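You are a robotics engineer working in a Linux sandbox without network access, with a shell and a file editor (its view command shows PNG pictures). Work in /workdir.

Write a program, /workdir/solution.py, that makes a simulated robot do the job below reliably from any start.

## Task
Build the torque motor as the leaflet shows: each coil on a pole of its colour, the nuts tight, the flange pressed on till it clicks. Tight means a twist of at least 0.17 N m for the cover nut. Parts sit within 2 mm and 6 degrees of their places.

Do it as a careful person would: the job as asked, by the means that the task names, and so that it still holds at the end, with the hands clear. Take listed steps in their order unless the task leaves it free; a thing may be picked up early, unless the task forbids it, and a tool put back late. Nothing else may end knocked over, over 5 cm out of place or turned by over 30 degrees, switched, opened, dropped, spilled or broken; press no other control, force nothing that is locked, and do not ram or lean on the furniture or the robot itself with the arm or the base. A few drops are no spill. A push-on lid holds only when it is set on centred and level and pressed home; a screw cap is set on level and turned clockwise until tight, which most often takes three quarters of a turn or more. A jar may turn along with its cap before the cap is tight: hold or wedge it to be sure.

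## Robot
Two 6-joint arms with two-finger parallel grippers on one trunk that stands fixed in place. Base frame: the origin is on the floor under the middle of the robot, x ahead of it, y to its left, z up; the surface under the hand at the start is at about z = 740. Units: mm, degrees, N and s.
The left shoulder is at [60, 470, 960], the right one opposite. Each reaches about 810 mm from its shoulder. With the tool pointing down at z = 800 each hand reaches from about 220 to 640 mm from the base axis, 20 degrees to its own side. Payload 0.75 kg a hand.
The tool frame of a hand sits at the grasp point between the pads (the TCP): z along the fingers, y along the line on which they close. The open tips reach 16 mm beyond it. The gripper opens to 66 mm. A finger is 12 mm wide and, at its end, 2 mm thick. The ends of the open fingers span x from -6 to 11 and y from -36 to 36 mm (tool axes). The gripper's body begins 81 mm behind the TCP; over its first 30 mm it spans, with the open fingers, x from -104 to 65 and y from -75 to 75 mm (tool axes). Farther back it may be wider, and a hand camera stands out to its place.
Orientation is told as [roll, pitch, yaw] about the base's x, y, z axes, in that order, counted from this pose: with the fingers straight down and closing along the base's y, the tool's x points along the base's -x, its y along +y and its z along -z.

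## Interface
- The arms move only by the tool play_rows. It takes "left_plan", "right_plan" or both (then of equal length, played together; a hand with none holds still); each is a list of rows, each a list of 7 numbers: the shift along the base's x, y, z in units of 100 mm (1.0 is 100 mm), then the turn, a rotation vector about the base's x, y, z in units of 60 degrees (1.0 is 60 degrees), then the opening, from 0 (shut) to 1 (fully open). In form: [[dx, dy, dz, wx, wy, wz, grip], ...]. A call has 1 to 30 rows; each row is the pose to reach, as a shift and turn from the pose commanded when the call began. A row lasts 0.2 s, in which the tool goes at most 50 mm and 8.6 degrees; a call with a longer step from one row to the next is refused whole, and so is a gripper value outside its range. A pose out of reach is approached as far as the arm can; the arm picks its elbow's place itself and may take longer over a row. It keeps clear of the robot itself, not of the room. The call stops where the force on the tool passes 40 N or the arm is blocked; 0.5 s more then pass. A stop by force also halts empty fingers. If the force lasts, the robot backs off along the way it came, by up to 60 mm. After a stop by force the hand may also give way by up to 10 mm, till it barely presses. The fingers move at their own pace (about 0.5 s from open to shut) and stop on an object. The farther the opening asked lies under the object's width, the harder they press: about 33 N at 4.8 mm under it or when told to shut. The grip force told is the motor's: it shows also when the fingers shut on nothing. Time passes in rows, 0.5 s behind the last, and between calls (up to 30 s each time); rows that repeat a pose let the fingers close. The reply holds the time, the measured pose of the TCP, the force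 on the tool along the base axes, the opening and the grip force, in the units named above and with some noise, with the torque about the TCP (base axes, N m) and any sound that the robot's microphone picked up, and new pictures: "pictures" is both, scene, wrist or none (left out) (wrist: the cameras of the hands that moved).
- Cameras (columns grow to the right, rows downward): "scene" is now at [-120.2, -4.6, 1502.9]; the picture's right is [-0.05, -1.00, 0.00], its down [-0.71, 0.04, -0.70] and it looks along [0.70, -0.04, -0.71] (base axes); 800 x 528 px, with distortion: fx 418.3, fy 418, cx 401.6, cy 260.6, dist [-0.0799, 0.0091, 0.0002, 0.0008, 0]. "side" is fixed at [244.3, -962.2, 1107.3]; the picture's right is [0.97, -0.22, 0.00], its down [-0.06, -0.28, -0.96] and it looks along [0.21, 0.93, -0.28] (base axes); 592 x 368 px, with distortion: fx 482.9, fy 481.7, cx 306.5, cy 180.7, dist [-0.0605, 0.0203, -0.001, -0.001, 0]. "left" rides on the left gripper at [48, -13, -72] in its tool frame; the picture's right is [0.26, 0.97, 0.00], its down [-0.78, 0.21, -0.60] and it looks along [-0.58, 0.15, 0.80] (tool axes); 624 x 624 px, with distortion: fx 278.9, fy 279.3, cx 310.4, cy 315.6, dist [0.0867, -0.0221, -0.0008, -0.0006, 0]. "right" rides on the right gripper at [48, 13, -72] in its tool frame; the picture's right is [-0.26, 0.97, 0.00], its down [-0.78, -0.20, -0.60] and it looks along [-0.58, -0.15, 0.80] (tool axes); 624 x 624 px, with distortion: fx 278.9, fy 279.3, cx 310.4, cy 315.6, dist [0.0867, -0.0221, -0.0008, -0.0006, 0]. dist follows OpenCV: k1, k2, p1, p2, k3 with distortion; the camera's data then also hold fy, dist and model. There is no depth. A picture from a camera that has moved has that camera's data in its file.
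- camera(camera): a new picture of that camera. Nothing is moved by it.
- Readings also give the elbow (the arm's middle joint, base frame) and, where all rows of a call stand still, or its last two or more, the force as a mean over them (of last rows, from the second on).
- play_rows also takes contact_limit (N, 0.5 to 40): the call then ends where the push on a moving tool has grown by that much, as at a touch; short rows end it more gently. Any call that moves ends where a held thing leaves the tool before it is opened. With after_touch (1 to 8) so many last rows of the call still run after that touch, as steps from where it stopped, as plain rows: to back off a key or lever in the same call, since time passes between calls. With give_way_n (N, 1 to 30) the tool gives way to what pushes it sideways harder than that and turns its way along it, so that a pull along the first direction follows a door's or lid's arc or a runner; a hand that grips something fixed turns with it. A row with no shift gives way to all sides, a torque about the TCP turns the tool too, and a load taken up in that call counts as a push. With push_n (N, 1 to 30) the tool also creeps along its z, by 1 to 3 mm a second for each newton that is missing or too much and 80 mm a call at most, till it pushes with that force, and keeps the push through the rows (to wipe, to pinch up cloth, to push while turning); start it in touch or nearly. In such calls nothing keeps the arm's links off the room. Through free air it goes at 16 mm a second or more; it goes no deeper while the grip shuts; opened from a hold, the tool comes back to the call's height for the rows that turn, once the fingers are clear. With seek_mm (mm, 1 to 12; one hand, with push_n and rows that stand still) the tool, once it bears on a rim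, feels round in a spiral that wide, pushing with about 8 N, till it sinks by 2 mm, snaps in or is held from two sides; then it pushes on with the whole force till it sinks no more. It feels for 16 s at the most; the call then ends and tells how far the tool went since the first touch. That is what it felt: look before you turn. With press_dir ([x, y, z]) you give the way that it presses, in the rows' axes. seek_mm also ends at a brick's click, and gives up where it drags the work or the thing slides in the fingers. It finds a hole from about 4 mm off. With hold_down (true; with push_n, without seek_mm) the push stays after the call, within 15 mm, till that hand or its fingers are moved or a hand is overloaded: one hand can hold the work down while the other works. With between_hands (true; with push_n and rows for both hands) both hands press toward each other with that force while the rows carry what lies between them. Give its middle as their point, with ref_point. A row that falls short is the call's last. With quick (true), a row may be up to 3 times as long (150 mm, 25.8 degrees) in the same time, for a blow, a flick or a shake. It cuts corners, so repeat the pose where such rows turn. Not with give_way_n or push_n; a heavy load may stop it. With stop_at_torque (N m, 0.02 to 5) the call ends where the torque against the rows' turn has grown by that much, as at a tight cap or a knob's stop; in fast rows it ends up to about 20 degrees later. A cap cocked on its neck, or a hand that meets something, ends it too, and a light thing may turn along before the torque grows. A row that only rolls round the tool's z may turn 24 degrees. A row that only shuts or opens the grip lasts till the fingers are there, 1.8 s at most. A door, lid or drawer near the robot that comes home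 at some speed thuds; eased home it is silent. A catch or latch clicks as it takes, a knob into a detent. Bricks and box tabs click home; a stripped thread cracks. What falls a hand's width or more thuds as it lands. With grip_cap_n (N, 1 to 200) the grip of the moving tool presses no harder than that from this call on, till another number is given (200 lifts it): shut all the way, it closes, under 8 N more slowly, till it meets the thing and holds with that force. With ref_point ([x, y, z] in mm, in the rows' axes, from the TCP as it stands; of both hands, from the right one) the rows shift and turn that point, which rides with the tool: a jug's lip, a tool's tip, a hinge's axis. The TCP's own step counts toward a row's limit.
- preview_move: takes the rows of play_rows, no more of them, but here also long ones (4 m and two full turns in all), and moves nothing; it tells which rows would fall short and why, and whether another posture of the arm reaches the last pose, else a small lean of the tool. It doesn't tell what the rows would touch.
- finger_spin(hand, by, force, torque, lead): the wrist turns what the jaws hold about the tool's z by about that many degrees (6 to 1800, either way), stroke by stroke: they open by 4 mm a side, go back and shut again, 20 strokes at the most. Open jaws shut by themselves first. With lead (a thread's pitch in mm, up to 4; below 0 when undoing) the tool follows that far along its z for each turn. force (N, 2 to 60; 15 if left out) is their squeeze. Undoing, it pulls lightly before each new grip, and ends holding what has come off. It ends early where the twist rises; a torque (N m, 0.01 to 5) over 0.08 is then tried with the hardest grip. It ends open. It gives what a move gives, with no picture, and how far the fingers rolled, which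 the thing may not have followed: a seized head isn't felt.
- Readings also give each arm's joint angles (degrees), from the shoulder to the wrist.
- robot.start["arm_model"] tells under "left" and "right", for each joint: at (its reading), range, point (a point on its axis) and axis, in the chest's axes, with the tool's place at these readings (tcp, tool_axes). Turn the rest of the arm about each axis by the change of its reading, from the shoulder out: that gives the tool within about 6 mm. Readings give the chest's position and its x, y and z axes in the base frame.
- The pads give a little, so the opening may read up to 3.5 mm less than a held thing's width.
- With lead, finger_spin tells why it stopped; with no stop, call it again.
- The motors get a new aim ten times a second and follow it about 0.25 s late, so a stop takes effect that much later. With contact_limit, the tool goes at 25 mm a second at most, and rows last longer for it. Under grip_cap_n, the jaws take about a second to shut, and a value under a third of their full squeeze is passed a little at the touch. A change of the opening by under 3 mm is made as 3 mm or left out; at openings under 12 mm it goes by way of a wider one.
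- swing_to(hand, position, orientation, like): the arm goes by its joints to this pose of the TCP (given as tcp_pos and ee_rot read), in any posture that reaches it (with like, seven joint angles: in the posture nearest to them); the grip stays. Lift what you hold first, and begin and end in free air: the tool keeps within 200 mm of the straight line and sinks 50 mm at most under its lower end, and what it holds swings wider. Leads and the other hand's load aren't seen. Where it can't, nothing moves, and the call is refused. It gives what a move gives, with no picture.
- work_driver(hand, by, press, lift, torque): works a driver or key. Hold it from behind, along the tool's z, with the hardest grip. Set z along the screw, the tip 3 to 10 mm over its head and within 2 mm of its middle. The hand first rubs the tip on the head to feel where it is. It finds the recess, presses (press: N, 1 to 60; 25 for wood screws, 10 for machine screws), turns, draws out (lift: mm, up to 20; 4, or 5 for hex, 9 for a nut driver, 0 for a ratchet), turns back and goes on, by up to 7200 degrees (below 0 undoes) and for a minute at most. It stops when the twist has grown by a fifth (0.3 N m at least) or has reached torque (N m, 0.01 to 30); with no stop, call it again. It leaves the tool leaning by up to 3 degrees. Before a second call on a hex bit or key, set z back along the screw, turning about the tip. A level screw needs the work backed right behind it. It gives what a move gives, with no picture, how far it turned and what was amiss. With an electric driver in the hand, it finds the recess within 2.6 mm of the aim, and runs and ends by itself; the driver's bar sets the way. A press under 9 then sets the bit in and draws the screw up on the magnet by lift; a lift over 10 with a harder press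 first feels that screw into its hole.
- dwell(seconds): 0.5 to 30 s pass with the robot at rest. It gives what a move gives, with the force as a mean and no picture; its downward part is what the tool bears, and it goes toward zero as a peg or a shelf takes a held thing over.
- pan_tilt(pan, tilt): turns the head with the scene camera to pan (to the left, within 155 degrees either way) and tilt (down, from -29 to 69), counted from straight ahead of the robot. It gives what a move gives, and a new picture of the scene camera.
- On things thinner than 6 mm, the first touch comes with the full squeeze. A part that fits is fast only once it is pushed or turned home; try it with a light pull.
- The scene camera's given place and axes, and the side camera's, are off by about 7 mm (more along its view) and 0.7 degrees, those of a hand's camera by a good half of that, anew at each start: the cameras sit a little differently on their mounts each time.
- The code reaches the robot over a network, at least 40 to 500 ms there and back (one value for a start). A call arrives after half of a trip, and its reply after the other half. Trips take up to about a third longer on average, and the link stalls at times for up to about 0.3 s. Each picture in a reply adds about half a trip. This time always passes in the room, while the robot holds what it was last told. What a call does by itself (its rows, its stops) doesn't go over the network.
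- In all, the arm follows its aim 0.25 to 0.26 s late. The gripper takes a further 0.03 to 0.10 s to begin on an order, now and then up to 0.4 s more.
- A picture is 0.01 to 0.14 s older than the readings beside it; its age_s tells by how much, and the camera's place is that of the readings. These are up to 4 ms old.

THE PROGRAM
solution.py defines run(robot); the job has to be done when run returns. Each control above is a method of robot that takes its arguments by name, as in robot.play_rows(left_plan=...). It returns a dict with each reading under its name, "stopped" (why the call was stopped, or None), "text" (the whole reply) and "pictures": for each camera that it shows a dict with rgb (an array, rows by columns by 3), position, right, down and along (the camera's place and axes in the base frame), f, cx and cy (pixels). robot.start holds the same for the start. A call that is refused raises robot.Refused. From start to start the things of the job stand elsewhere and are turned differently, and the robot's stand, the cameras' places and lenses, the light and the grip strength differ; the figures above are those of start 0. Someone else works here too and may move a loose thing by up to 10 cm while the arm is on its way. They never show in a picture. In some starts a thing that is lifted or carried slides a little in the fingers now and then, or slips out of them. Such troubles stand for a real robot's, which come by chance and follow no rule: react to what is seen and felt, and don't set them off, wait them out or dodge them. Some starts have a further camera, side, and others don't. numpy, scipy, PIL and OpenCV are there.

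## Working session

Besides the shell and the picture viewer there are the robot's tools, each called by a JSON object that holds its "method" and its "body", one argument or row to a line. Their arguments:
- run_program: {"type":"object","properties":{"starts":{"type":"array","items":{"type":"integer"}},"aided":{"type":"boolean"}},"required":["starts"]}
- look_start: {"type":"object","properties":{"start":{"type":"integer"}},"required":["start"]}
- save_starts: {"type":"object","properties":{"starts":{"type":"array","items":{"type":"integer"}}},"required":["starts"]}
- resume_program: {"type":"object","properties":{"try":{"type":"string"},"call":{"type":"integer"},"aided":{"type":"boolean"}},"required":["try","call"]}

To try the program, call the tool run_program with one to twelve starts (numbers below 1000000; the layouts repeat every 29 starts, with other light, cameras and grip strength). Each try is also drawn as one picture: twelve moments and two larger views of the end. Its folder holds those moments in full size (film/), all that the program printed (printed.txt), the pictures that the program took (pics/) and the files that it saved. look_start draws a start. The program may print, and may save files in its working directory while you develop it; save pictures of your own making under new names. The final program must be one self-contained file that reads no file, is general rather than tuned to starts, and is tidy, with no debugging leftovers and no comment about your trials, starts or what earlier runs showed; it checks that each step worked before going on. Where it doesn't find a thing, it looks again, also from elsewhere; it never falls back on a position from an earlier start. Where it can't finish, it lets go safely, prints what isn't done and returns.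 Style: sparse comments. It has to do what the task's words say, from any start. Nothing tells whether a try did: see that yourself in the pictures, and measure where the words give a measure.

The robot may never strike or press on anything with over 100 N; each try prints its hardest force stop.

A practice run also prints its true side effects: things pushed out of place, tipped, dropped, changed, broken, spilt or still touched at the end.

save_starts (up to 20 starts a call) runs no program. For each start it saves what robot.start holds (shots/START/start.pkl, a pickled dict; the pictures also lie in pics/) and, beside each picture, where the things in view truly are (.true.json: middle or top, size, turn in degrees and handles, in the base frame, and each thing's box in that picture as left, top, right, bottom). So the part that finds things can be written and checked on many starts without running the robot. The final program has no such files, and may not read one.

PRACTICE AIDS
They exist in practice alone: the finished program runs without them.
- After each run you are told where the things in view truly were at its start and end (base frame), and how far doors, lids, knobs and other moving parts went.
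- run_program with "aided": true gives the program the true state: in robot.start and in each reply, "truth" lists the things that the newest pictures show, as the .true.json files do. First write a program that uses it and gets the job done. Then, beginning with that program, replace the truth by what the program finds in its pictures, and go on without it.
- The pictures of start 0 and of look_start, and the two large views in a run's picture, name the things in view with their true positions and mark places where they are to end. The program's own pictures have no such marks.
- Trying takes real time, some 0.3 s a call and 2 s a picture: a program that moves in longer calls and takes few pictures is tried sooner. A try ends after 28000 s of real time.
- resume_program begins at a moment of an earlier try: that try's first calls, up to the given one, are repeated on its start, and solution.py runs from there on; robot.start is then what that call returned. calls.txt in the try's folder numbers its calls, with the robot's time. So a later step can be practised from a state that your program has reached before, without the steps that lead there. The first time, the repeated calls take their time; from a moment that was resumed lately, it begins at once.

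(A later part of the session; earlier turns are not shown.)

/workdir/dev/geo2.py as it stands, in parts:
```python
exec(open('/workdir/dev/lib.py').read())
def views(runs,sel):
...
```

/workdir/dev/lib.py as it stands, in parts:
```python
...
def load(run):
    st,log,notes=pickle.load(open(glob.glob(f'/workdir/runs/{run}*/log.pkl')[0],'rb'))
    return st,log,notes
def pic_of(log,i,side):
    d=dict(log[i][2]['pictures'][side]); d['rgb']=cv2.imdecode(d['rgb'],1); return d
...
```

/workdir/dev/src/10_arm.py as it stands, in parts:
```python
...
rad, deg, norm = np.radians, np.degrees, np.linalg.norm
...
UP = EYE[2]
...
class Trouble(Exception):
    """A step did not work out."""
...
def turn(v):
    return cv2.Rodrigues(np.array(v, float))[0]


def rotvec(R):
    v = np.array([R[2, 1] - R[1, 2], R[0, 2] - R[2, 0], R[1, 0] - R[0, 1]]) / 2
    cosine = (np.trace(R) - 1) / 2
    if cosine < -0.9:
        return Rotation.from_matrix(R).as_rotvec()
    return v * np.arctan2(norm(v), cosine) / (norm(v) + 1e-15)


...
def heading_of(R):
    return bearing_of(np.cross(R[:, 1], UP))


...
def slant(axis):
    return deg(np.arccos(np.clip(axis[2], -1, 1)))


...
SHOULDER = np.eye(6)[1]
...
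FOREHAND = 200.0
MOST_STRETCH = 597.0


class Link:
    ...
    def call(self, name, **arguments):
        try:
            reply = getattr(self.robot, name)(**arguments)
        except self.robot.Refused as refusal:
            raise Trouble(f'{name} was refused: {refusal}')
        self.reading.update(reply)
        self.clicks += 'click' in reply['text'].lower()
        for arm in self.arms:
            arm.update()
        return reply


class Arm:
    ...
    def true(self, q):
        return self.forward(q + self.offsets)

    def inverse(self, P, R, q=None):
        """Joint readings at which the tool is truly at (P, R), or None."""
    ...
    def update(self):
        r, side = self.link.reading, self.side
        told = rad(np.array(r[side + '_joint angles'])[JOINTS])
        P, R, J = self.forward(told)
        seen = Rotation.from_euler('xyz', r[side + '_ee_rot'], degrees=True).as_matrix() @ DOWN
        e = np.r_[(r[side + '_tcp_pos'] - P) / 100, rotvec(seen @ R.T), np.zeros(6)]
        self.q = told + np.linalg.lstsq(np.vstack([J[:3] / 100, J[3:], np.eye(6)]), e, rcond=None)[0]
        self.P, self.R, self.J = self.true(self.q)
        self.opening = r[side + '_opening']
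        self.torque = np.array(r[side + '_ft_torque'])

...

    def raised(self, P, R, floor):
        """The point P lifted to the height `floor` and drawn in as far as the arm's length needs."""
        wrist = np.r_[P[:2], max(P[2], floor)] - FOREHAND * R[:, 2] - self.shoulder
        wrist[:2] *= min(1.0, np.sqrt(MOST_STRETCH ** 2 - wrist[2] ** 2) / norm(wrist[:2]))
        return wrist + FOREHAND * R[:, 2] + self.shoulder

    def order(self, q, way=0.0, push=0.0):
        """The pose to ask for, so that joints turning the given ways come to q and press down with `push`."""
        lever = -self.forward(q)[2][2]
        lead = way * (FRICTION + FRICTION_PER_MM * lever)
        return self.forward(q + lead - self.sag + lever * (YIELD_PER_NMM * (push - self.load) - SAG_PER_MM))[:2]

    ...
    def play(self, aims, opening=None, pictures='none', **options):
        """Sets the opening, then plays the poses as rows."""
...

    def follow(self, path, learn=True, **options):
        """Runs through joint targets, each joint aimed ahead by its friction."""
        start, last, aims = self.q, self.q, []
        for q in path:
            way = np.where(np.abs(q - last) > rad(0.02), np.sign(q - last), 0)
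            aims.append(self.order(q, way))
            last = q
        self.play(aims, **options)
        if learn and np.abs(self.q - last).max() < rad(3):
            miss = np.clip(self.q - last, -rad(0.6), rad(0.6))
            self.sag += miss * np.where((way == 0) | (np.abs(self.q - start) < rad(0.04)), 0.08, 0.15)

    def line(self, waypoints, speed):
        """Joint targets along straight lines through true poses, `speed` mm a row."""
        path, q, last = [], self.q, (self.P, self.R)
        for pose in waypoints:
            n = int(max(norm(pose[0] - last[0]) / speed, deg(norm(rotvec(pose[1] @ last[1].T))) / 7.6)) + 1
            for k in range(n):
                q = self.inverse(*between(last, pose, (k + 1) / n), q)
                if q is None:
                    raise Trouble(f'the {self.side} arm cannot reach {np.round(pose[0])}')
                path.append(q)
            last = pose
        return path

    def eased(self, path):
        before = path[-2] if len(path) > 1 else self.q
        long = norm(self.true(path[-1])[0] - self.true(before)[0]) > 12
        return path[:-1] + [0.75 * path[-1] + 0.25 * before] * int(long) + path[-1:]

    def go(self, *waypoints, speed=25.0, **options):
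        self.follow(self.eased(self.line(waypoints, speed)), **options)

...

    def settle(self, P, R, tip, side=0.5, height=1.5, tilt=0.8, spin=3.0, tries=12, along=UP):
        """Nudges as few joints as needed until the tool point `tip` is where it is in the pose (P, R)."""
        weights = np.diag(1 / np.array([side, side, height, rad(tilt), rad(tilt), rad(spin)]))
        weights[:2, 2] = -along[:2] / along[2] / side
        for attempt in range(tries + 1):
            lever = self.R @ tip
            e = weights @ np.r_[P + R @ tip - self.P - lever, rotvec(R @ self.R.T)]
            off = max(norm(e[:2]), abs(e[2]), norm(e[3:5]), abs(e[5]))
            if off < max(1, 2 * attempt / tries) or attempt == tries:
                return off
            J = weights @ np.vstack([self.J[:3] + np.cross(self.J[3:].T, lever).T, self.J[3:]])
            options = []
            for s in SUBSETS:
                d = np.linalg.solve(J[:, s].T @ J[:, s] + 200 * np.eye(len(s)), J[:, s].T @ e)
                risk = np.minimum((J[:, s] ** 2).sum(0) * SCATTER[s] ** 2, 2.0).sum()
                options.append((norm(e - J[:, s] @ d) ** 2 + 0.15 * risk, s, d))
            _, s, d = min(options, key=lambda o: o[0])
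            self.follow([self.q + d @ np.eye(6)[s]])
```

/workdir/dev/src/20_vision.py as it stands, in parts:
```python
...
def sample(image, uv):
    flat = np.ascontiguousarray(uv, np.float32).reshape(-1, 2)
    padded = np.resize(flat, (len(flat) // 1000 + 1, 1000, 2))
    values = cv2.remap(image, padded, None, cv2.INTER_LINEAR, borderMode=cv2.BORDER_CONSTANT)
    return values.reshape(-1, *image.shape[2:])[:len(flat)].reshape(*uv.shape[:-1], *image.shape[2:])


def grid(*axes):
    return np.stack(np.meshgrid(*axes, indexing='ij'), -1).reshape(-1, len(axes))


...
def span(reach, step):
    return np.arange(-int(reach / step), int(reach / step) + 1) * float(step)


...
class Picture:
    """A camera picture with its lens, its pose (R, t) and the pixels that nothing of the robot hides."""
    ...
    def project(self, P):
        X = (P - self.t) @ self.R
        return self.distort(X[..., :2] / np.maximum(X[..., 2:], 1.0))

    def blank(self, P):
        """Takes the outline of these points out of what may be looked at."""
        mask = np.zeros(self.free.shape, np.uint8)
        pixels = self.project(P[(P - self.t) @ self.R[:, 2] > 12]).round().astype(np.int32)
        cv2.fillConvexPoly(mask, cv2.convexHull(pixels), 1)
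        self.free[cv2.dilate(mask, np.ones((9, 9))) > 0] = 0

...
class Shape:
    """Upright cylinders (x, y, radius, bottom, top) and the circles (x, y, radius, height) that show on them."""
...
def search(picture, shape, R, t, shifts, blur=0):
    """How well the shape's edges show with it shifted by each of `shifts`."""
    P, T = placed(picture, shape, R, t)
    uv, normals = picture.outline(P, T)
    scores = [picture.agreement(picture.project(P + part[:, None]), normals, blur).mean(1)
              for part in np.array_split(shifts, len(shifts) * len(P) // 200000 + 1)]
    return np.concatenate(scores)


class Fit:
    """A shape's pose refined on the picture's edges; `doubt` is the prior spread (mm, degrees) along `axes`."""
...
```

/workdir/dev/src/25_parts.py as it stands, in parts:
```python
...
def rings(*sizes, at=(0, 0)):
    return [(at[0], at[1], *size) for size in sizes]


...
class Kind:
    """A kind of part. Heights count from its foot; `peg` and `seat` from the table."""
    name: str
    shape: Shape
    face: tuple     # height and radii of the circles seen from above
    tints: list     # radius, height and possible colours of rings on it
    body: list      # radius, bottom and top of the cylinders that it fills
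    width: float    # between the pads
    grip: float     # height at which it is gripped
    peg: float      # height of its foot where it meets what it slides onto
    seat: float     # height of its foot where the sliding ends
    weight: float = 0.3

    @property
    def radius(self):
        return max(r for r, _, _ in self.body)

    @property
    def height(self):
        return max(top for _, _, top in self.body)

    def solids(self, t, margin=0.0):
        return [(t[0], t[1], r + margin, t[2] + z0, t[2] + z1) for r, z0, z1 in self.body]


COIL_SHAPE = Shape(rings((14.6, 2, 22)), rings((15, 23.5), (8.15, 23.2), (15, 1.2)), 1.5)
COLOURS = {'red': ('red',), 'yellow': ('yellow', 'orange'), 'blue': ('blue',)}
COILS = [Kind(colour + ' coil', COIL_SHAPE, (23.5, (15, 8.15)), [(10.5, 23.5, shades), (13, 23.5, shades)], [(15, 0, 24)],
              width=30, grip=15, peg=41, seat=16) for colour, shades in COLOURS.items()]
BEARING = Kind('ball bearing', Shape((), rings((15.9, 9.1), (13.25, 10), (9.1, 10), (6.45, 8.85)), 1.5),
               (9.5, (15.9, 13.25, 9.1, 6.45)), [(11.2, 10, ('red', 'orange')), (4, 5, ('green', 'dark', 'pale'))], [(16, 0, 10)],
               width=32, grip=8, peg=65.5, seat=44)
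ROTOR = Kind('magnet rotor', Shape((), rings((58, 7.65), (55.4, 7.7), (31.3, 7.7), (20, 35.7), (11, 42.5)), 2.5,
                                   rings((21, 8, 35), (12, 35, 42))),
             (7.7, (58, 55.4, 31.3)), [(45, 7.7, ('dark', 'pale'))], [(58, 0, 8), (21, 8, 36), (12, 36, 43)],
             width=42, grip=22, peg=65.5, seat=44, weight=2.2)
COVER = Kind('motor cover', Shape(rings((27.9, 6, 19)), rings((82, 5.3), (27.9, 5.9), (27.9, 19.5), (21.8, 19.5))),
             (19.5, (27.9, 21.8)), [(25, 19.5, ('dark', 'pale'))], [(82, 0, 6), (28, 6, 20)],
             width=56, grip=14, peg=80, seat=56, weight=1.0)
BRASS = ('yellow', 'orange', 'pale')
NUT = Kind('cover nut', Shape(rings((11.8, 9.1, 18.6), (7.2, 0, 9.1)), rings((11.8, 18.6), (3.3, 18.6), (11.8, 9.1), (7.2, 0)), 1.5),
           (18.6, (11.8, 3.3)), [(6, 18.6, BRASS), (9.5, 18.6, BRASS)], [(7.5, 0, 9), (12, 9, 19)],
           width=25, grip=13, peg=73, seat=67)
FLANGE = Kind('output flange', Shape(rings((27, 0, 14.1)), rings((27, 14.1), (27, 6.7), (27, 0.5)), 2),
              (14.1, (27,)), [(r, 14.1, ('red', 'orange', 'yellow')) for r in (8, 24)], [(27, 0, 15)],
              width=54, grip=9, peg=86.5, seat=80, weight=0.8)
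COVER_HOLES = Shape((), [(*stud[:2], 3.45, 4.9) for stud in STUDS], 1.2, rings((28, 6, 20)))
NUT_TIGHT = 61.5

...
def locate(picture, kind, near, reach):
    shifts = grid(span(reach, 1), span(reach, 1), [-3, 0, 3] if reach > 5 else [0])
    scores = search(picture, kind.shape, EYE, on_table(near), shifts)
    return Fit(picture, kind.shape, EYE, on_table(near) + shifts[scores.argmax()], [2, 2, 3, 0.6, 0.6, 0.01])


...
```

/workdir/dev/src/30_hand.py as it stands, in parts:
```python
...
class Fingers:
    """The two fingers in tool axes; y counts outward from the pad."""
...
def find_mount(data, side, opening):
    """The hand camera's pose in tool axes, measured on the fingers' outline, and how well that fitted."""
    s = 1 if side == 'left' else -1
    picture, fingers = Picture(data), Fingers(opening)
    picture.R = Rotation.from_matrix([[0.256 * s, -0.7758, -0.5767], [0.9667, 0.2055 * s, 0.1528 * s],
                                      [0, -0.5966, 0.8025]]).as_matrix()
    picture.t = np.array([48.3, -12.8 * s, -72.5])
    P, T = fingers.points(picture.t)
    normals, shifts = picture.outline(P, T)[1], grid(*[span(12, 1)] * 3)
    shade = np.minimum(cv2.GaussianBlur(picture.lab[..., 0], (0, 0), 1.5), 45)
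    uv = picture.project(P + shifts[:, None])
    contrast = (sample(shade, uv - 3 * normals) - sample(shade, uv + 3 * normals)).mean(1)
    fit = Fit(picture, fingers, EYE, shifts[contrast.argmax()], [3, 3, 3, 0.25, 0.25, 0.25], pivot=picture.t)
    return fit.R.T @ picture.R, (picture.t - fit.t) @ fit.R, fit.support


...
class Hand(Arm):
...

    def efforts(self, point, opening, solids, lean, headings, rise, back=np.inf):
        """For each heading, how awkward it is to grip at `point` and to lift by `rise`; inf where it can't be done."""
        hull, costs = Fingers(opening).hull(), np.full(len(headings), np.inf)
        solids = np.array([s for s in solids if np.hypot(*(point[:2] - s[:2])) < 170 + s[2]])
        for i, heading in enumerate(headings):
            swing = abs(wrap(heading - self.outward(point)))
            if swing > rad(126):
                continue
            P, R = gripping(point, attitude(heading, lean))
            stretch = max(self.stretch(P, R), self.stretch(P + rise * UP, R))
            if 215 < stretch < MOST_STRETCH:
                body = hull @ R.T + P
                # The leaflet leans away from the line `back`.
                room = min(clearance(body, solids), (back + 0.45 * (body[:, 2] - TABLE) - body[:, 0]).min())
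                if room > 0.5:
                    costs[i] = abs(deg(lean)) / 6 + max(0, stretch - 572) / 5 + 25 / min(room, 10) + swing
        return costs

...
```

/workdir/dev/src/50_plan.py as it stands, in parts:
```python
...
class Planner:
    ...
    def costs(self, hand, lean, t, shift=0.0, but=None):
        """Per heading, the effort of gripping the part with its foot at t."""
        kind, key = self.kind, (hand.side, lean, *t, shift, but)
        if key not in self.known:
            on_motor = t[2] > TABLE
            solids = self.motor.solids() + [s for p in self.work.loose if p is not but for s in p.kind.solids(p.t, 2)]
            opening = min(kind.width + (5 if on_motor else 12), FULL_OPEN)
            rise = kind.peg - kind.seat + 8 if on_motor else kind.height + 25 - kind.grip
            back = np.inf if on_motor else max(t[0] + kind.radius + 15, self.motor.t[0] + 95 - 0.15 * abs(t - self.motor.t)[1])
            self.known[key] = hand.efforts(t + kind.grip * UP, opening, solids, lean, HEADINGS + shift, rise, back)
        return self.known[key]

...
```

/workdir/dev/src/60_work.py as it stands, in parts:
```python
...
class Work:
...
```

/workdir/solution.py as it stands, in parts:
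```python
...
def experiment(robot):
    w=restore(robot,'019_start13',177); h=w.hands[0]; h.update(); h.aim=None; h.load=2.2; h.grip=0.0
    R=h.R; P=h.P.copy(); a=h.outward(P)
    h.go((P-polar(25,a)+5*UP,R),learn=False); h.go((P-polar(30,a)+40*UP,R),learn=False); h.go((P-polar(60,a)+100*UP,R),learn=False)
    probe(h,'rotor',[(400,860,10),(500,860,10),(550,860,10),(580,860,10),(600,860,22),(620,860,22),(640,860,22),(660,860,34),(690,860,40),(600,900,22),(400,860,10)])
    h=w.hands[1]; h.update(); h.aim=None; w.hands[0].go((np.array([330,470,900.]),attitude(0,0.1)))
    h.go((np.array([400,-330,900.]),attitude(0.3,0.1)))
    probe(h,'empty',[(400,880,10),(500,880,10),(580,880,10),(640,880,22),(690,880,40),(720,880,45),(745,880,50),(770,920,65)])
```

View /tmp/c.png

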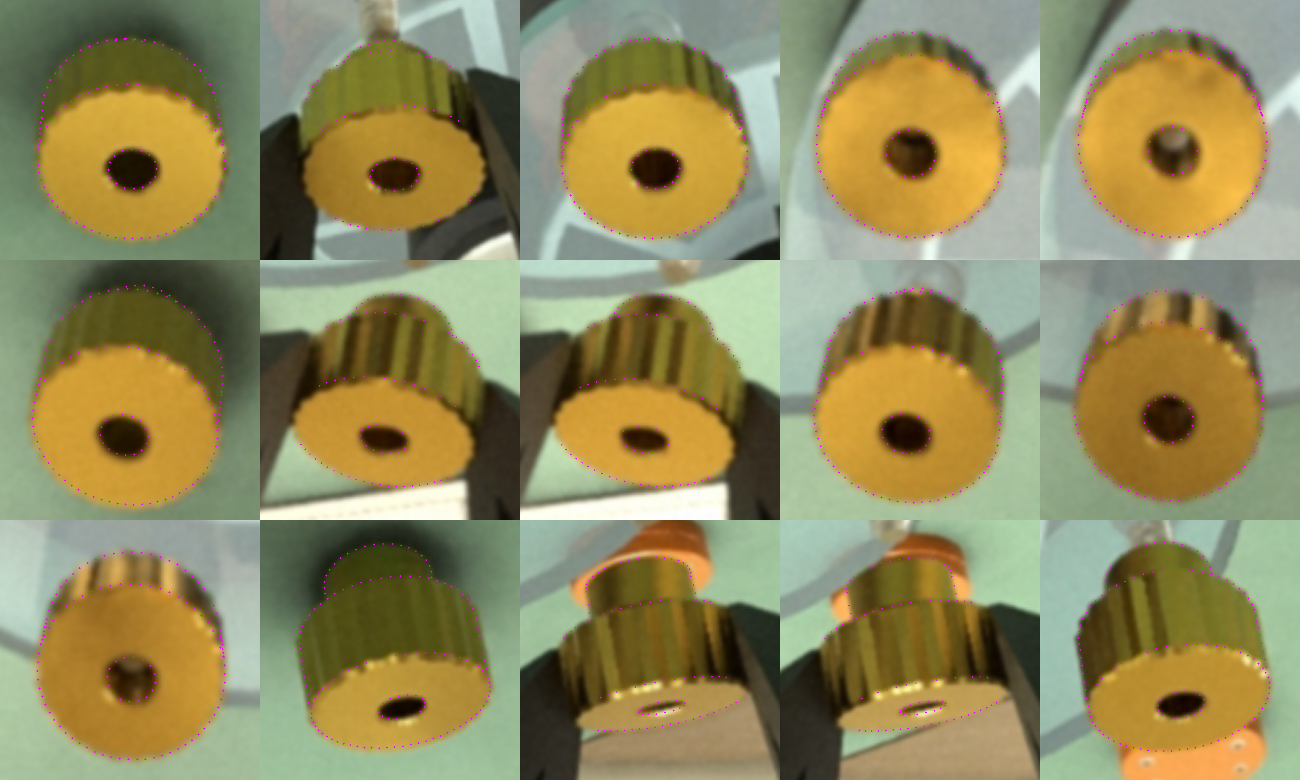

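```bash
cd /workdir; python - <<'E'
def sub(f,a,b,n=1):
    s=open(f).read(); assert s.count(a)>=1,(f,a); open(f,'w').write(s.replace(a,b) if n==0 else s.replace(a,b,n))
A='dev/src/10_arm.py'
sub(A,"""        self.clicks += 'click' in reply['text'].lower()""","""        self.clicks += any(sound in str(reply.get('heard')) for sound in ('click', 'snap'))""")
sub(A,"""MOST_STRETCH = 597.0
""","""UPPER_ARM, FOREARM = 306.0, 300.0
MOST_STRETCH = 597.0
MOST_STRAIN = 11.7
""")
sub(A,"""    def raised(self""",'''    def strain(self, P, R, load):
        """Gravity's torque on the shoulder in N m; near MOST_STRAIN the shoulder can hardly lift."""
        wrist = P - FOREHAND * R[:, 2] - self.shoulder
        cosine = (UPPER_ARM ** 2 + wrist @ wrist - FOREARM ** 2) / (2 * UPPER_ARM * norm(wrist))
        elbow = UPPER_ARM * np.cos(np.arcsin(wrist[2] / norm(wrist)) + np.arccos(min(cosine, 1)))
        return (8.27 * elbow + 8.65 * norm(wrist[:2]) + (5.2 + load) * norm((P - self.shoulder)[:2])) / 1000

    def raised(self''')
s=open(A).read()
i=s.index("    def follow(self"); j=s.index("    def line(self")
s=s[:i]+'''    def follow(self, path, learn=True, slower=1, **options):
        """Runs through joint targets, each joint aimed ahead by its friction."""
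        start, last, aims = self.q, self.q, []
        for q in path:
            way = np.where(np.abs(q - last) > rad(0.02), np.sign(q - last), 0)
            climb = rad(max(0.35, 3 * (MOST_STRAIN - self.strain(*self.true(last)[:2], self.load))))
            rows = slower * max(1, int(np.ceil((last[1] - q[1]) / climb)))
            aims += [self.order(step, way) for step in np.linspace(last, q, rows + 1)[1:]]
            last = q
        self.play(aims, **options)
        if learn and np.abs(self.q - last).max() < rad(1.5):
            miss = np.clip(self.q - last, -rad(0.6), rad(0.6))
            self.sag += miss * np.where((way == 0) | (np.abs(self.q - start) < rad(0.04)), 0.08, 0.15)

    def persist(self, plan, **options):
        """Follows a planned path; as friction alone can trip the force limit, it goes on once more slowly."""
        try:
            self.follow(self.eased(plan()), **options)
        except Stopped as stop:
            if 'force' not in str(stop):
                raise
            self.follow(self.eased(plan()), slower=3, **options)

'''+s[j:]
i=s.index("    def go(self"); j=s.index("    def settle(self")
s=s[:i]+'''    def go(self, P, R, speed=25.0, **options):
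        self.persist(lambda: self.line([(P, R)], speed), **options)

    def lift(self, height, speed=10.0):
        P, R = self.raised(self.P, self.R, self.P[2] + height), self.R
        for _ in range(4):
            if self.P[2] < P[2] - 0.35 * height:
                self.go(P, R, speed)

    def route(self, P, R, floor):
        """Up to the height `floor`, over to (P, R) joint by joint, and down."""
        path = self.line([(self.raised(self.P, self.R, floor), self.R)], 25) if self.P[2] < floor - 8 else []
        first, end = path[-1] if path else self.q, self.inverse(P, R)
        above = self.inverse(self.raised(P, R, floor), R, end)
        if end is None or above is None:
            raise Trouble(f'the {self.side} arm cannot reach {np.round(P)}')
        n = int(max(np.abs(above - first).max() / rad(7), norm(self.true(above)[0] - self.true(first)[0]) / 36)) + 1
        for q in np.linspace(first, above, n + 1)[1:]:
            p, r, _ = self.true(q)
            higher = self.inverse(self.raised(p, r, floor), r, q) if p[2] < floor - 8 else q
            path.append(q if higher is None else higher)
        if P[2] < floor:
            path += list(np.linspace(above, end, int((floor - P[2]) / 18) + 2)[1:])
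        return path

    def travel(self, P, R, floor, **options):
        self.persist(lambda: self.route(P, R, floor), **options)

    def jacobian(self, tip):
        return np.vstack([self.J[:3] + np.cross(self.J[3:].T, self.R @ tip).T, self.J[3:]])

    def nudge(self, tip, depth, shift=np.zeros(3), spin=0.0):
        """Moves the tool point `tip` by `depth` with the shoulder alone, and by `shift` and `spin` without the elbow."""
        J, joints = self.jacobian(tip), np.eye(6)[[0, 1, 3, 4, 5]]
        weights = np.diag([1, 1, 1, 25, 25, 60])
        d = np.linalg.lstsq(weights @ J @ joints.T, weights @ np.r_[shift, 0, 0, spin], rcond=None)[0] @ joints
        q = self.q + d - SHOULDER * depth / J[2, 1]
        self.follow([(self.q + q) / 2] * int(norm(shift) > 3) + [q], learn=False)

'''+s[j:]
s=s.replace("""            lever = self.R @ tip
            e = weights @ np.r_[P + R @ tip - self.P - lever, rotvec(R @ self.R.T)]""","""            e = weights @ np.r_[P + R @ tip - self.P - self.R @ tip, rotvec(R @ self.R.T)]""")
s=s.replace("""            J = weights @ np.vstack([self.J[:3] + np.cross(self.J[3:].T, lever).T, self.J[3:]])
            options = []""","""            J, options = weights @ self.jacobian(tip), []""")
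open(A,'w').write(s)

V='dev/src/20_vision.py'
sub(V,"len(P) // 200000 + 1","len(P) // 40000 + 1")
P='dev/src/25_parts.py'
sub(P,"""COIL_SHAPE = Shape(rings((14.6, 2, 22)), rings((15, 23.5), (8.15, 23.2), (15, 1.2)), 1.5)""",
"""COIL_SHAPE = Shape(rings((14.5, 2, 22)), rings((15, 23.5), (8.12, 23.05), (15, 0.4), *[(14.6, z) for z in (3.15, 7.75, 16.25, 21)]),
                   1.8, rings((14.85, 21.8, 22.7)))""")
sub(P,"""Shape(rings((11.8, 9.1, 18.6), (7.2, 0, 9.1)), rings((11.8, 18.6), (3.3, 18.6), (11.8, 9.1), (7.2, 0)), 1.5),
           (18.6, (11.8, 3.3)), [(6, 18.6, BRASS), (9.5, 18.6, BRASS)], [(7.5, 0, 9), (12, 9, 19)],
           width=25, grip=13, peg=73, seat=67)""","""Shape(rings((12.1, 8.2, 18.2), (7.45, 0, 8.2)), rings((12.1, 18.2), (3.15, 18.3), (12.1, 8.2), (7.45, 0.2)), 1.2),
           (18.2, (12.1, 3.15)), [(6, 18.2, BRASS), (9.5, 18.2, BRASS)], [(7.5, 0, 8), (12.5, 8, 19)],
           width=25, grip=13, gates=(73,), seat=67.5)""")
sub(P,"peg=41,","gates=(41,),"); sub(P,"peg=65.5, seat=44)","gates=(65.5,), seat=44)"); sub(P,"peg=65.5, seat=44, weight=2.2","gates=(65.5, 55.5), seat=44, weight=2.4")
sub(P,"peg=80,","gates=(80, 73),"); sub(P,"peg=86.5, seat=80,","gates=(86.5,), seat=82,")
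sub(P,"""    peg: float      # height of its foot where it meets what it slides onto""","""    gates: tuple    # heights of its foot where it meets something that it slides onto""")
sub(P,"`peg` and `seat`","`gates` and `seat`")
sub(P,"NUT_TIGHT = 61.5","NUT_TIGHT, FLANGE_HOME = 61.3, 80.8")
H='dev/src/30_hand.py'
sub(H,"""    uv = picture.project(P + shifts[:, None])
    contrast = (sample(shade, uv - 3 * normals) - sample(shade, uv + 3 * normals)).mean(1)
""","""    contrast = np.concatenate([(sample(shade, uv - 3 * normals) - sample(shade, uv + 3 * normals)).mean(1)
                               for uv in (picture.project(P + part[:, None]) for part in np.split(shifts, 25))])
""")
sub(H,"rise, back=np.inf):","rise, load=0.0, back=np.inf):")
sub(H,"""                    costs[i] = abs(deg(lean)) / 6 + max(0, stretch - 572) / 5 + 25 / min(room, 10) + swing""",
"""                    spare = MOST_STRAIN - self.strain(P, R, load)
                    costs[i] = (abs(deg(lean)) / 6 + max(0, stretch - 565) / 6 + 4 * max(0, 1.4 - spare) + 25 * max(0, 0.4 - spare)
                                + 25 / min(room, 10) + swing)""")
L='dev/src/50_plan.py'
sub(L,"kind.peg - kind.seat","kind.gates[0] - kind.seat"); sub(L,"rise, back)","rise, kind.weight, back)")
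E
cat > /tmp/a.py <<'E'
exec(open('/workdir/dev/lib.py').read())
import types
# in-hand fit against the prior from the pick
for run in ['019_start2','019_start7','019_start13','019_start19']:
    st,log,notes=load(run); w=Work(types.SimpleNamespace(start=st)); KIND={k.name:k for k in COILS+[BEARING,ROTOR,COVER,NUT,FLANGE]}
    prior=None
    for i,tag,idx,u,R,t,pR,pt,sup in notes:
        what,name=tag.split(' ',1)
        if what not in('locate','held') or idx is None: continue
        k=int(idx[1]=='right'); h=w.hands[k]; kind=KIND[name]
        if what=='held' and prior is None: continue
        q,off,_=log[idx[0]][3][k]; h.offsets=off; P,Rh,_=h.true(q)
        p=Picture(pic_of(log,*idx)); p.R,p.t=Rh.T@pR,(pt-P)@Rh; Fingers(log[idx[0]][2][idx[1]+'_opening']).blank(p); p.R,p.t=pR,pt
        if what=='locate':
            f=locate(p,kind,t,16); j=next((j for j in range(idx[0],len(log)) if log[j][1].get(h.side+'_plan',[[1]])[0][-1]==0),None)
            if j is None: continue
            Pg,Rg,_=h.true(log[j][3][k][0]); tt=(f.t-Pg)@Rg; prior=(Rg.T,tt*[1,0,1]); loc=(f.t[2],f.support,tt[1])
        else:
            R0,t0=Rh@prior[0],P+Rh@prior[1]; shifts=grid(span(6,1),[0],span(6,1))@Rh.T; t1=t0+shifts[search(p,kind.shape,R0,t0,shifts).argmax()]
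            o=f'{run[9:]:>2} {i:3d} {name[-6:]:6} lean {slant(-Rh[:,2]):2.0f} z {loc[0]:.1f} sup {loc[1]:.2f} y {loc[2]:+.1f}'
            F=turn(UP*heading_of(Rh))
            for tl in (3,.01):
                f=Fit(p,kind.shape,R0,t1,[1.5,.7,1.5,tl/2,tl,.01],axes=Rh,pivot=UP*kind.grip); o+=f' | {np.round((f.t-t0)@F,1)} {np.round(deg(rotvec(f.R@R0.T))@F,1)[:2]} {f.support:.2f}'
            print(o); prior=None
E
python /tmp/a.py
```

```text
 2  38 d coil lean  0 z 740.6 sup 0.80 y -0.3 | [ 0.5  0.2 -0.1] [ 0.3 -0.5] 0.73 | [ 0.4  0.1 -0.1] [ 0. -0.] 0.70
 2  62 d coil lean  8 z 741.7 sup 0.80 y +0.7 | [ 0.1  0.2 -0.2] [0.3 0.5] 0.79 | [ 0.3  0.2 -0.3] [0. 0.] 0.79
 2 104 w coil lean  0 z 742.4 sup 0.84 y -0.5 | [ 1.4  0.1 -1.1] [ 0.5 -1. ] 0.81 | [ 1.3 -0.  -1.3] [ 0. -0.] 0.78
 2 178 w coil lean 16 z 742.2 sup 0.81 y +0.6 | [0.3 0.2 0.4] [ 0.6 -0.9] 0.78 | [0.3 0.1 0.2] [ 0. -0.] 0.71
 2 200 e coil lean  0 z 738.9 sup 0.83 y -0.3 | [ 0.5  0.1 -0.5] [ 0.1 -0.7] 0.78 | [ 0.4  0.1 -0.6] [ 0. -0.] 0.76
 2 276 e coil lean  8 z 740.5 sup 0.82 y -0.3 | [ 0.1  0.4 -0.3] [1.1 0.1] 0.77 | [ 0.2  0.1 -0.4] [ 0. -0.] 0.74
 2 294 earing lean 17 z 739.2 sup 0.89 y +0.5 | [0.1 0.2 0.6] [-0.  -0.4] 0.93 | [-0.2  0.1  0.8] [ 0. -0.] 0.89
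 7  41 d coil lean  8 z 738.5 sup 0.77 y -0.8 | [1.  0.2 0.1] [ 0.4 -0.1] 0.74 | [1.  0.1 0.1] [ 0. -0.] 0.71
 7  59 d coil lean  8 z 738.8 sup 0.80 y -0.0 | [1.  0.5 0.1] [ 1.  -0.5] 0.73 | [0.9 0.1 0.1] [ 0. -0.] 0.78
 7  79 w coil lean  0 z 739.9 sup 0.77 y -0.0 | [ 0.3  0.1 -0. ] [ 0.4 -1. ] 0.81 | [ 0.1 -0.  -0.1] [ 0. -0.] 0.77
 7 101 w coil lean  0 z 739.8 sup 0.81 y +0.2 | [ 0.2  0.3 -0.2] [ 0.6 -1.3] 0.81 | [ 0.   0.2 -0.4] [ 0. -0.] 0.68
 7 139 e coil lean  0 z 740.7 sup 0.81 y -0.7 | [ 0.4  0.1 -0.6] [ 0.1 -0.8] 0.73 | [ 0.3  0.1 -0.8] [ 0. -0.] 0.72
 7 191 e coil lean  8 z 740.0 sup 0.79 y -0.8 | [ 1.5  0.1 -0.2] [-0.1 -0.7] 0.74 | [ 1.3  0.1 -0.2] [ 0. -0.] 0.72
 7 219 earing lean 35 z 739.1 sup 0.85 y -1.0 | [ 1.  -0.2  0.1] [-0.2 -0.2] 0.87 | [ 0.7 -0.2  0.1] [-0. -0.] 0.87
 7 240  rotor lean 34 z 739.5 sup 0.88 y +1.4 | [ 0.5 -0.   0.6] [ 0.2 -0.1] 0.64 | [ 0.5 -0.   0.6] [ 0. -0.] 0.61
 7 265  cover lean 34 z 739.4 sup 0.93 y -0.6 | [-0.3  0.1  0.2] [-0.2  0. ] 0.72 | [-0.  -0.   0.1] [-0.  0.] 0.66
 7 328 er nut lean 16 z 740.6 sup 0.82 y +0.1 | [0.6 0.1 0.1] [-0.  -0.8] 0.90 | [0.4 0.2 0.1] [-0. -0.] 0.84
 7 416 er nut lean 28 z 741.1 sup 0.90 y -0.5 | [ 0.7  0.1 -0.2] [ 0.2 -1.4] 0.76 | [0.2 0.  0. ] [ 0. -0.] 0.67
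 7 513 er nut lean 45 z 740.5 sup 0.88 y +0.3 | [0.2 0.2 0.1] [-0.  -1.4] 0.85 | [-1.1  0.3  0.5] [-0. -0.] 0.69
 7 595 flange lean  0 z 739.4 sup 0.84 y +0.8 | [ 0.2  0.  -4.3] [0.2 0.2] 0.82 | [ 0.3  0.  -4.4] [0. 0.] 0.81
13  39 d coil lean  0 z 740.9 sup 0.84 y -0.5 | [ 0.1  0.3 -0.2] [0.8 0.1] 0.68 | [ 0.3  0.  -0.4] [ 0. -0.] 0.70
13  68 d coil lean  8 z 741.2 sup 0.77 y -0.4 | [ 0.1  0.4 -2.2] [ 0.8 -0. ] 0.72 | [-0.   0.1 -2.1] [0. 0.] 0.74
13  90 w coil lean  0 z 739.9 sup 0.89 y -0.4 | [-0.2  0.3 -0.2] [ 0.9 -0.6] 0.81 | [-0.3  0.1 -0.3] [ 0. -0.] 0.82
13 108 w coil lean  8 z 741.4 sup 0.85 y -0.2 | [ 0.6  0.2 -0.1] [ 0.5 -0.7] 0.78 | [ 0.6  0.1 -0.3] [ 0. -0.] 0.82
13 128 e coil lean  0 z 740.1 sup 0.85 y +0.2 | [ 0.3  0.1 -0.3] [ 0.1 -0.8] 0.78 | [ 0.1  0.1 -0.4] [ 0. -0.] 0.72
13 147 e coil lean 22 z 739.1 sup 0.82 y -0.4 | [-0.1  0.2  0.3] [0.5 0.1] 0.75 | [-0.1  0.1  0.3] [0. 0.] 0.77
13 165 earing lean  8 z 738.9 sup 0.95 y -0.4 | [0.  0.1 0.4] [ 0.1 -0.3] 0.92 | [-0.1  0.1  0.6] [ 0. -0.] 0.92
19  41 d coil lean 40 z 740.1 sup 0.83 y +0.6 | [-0.  -0.   0.7] [ 0.  -1.1] 0.72 | [-0.8  0.1  1. ] [ 0. -0.] 0.59
19  63 d coil lean 40 z 739.5 sup 0.84 y -0.0 | [0.4 0.  0.8] [ 0.1 -1.2] 0.78 | [-0.4 -0.1  1.1] [-0. -0.] 0.58
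```

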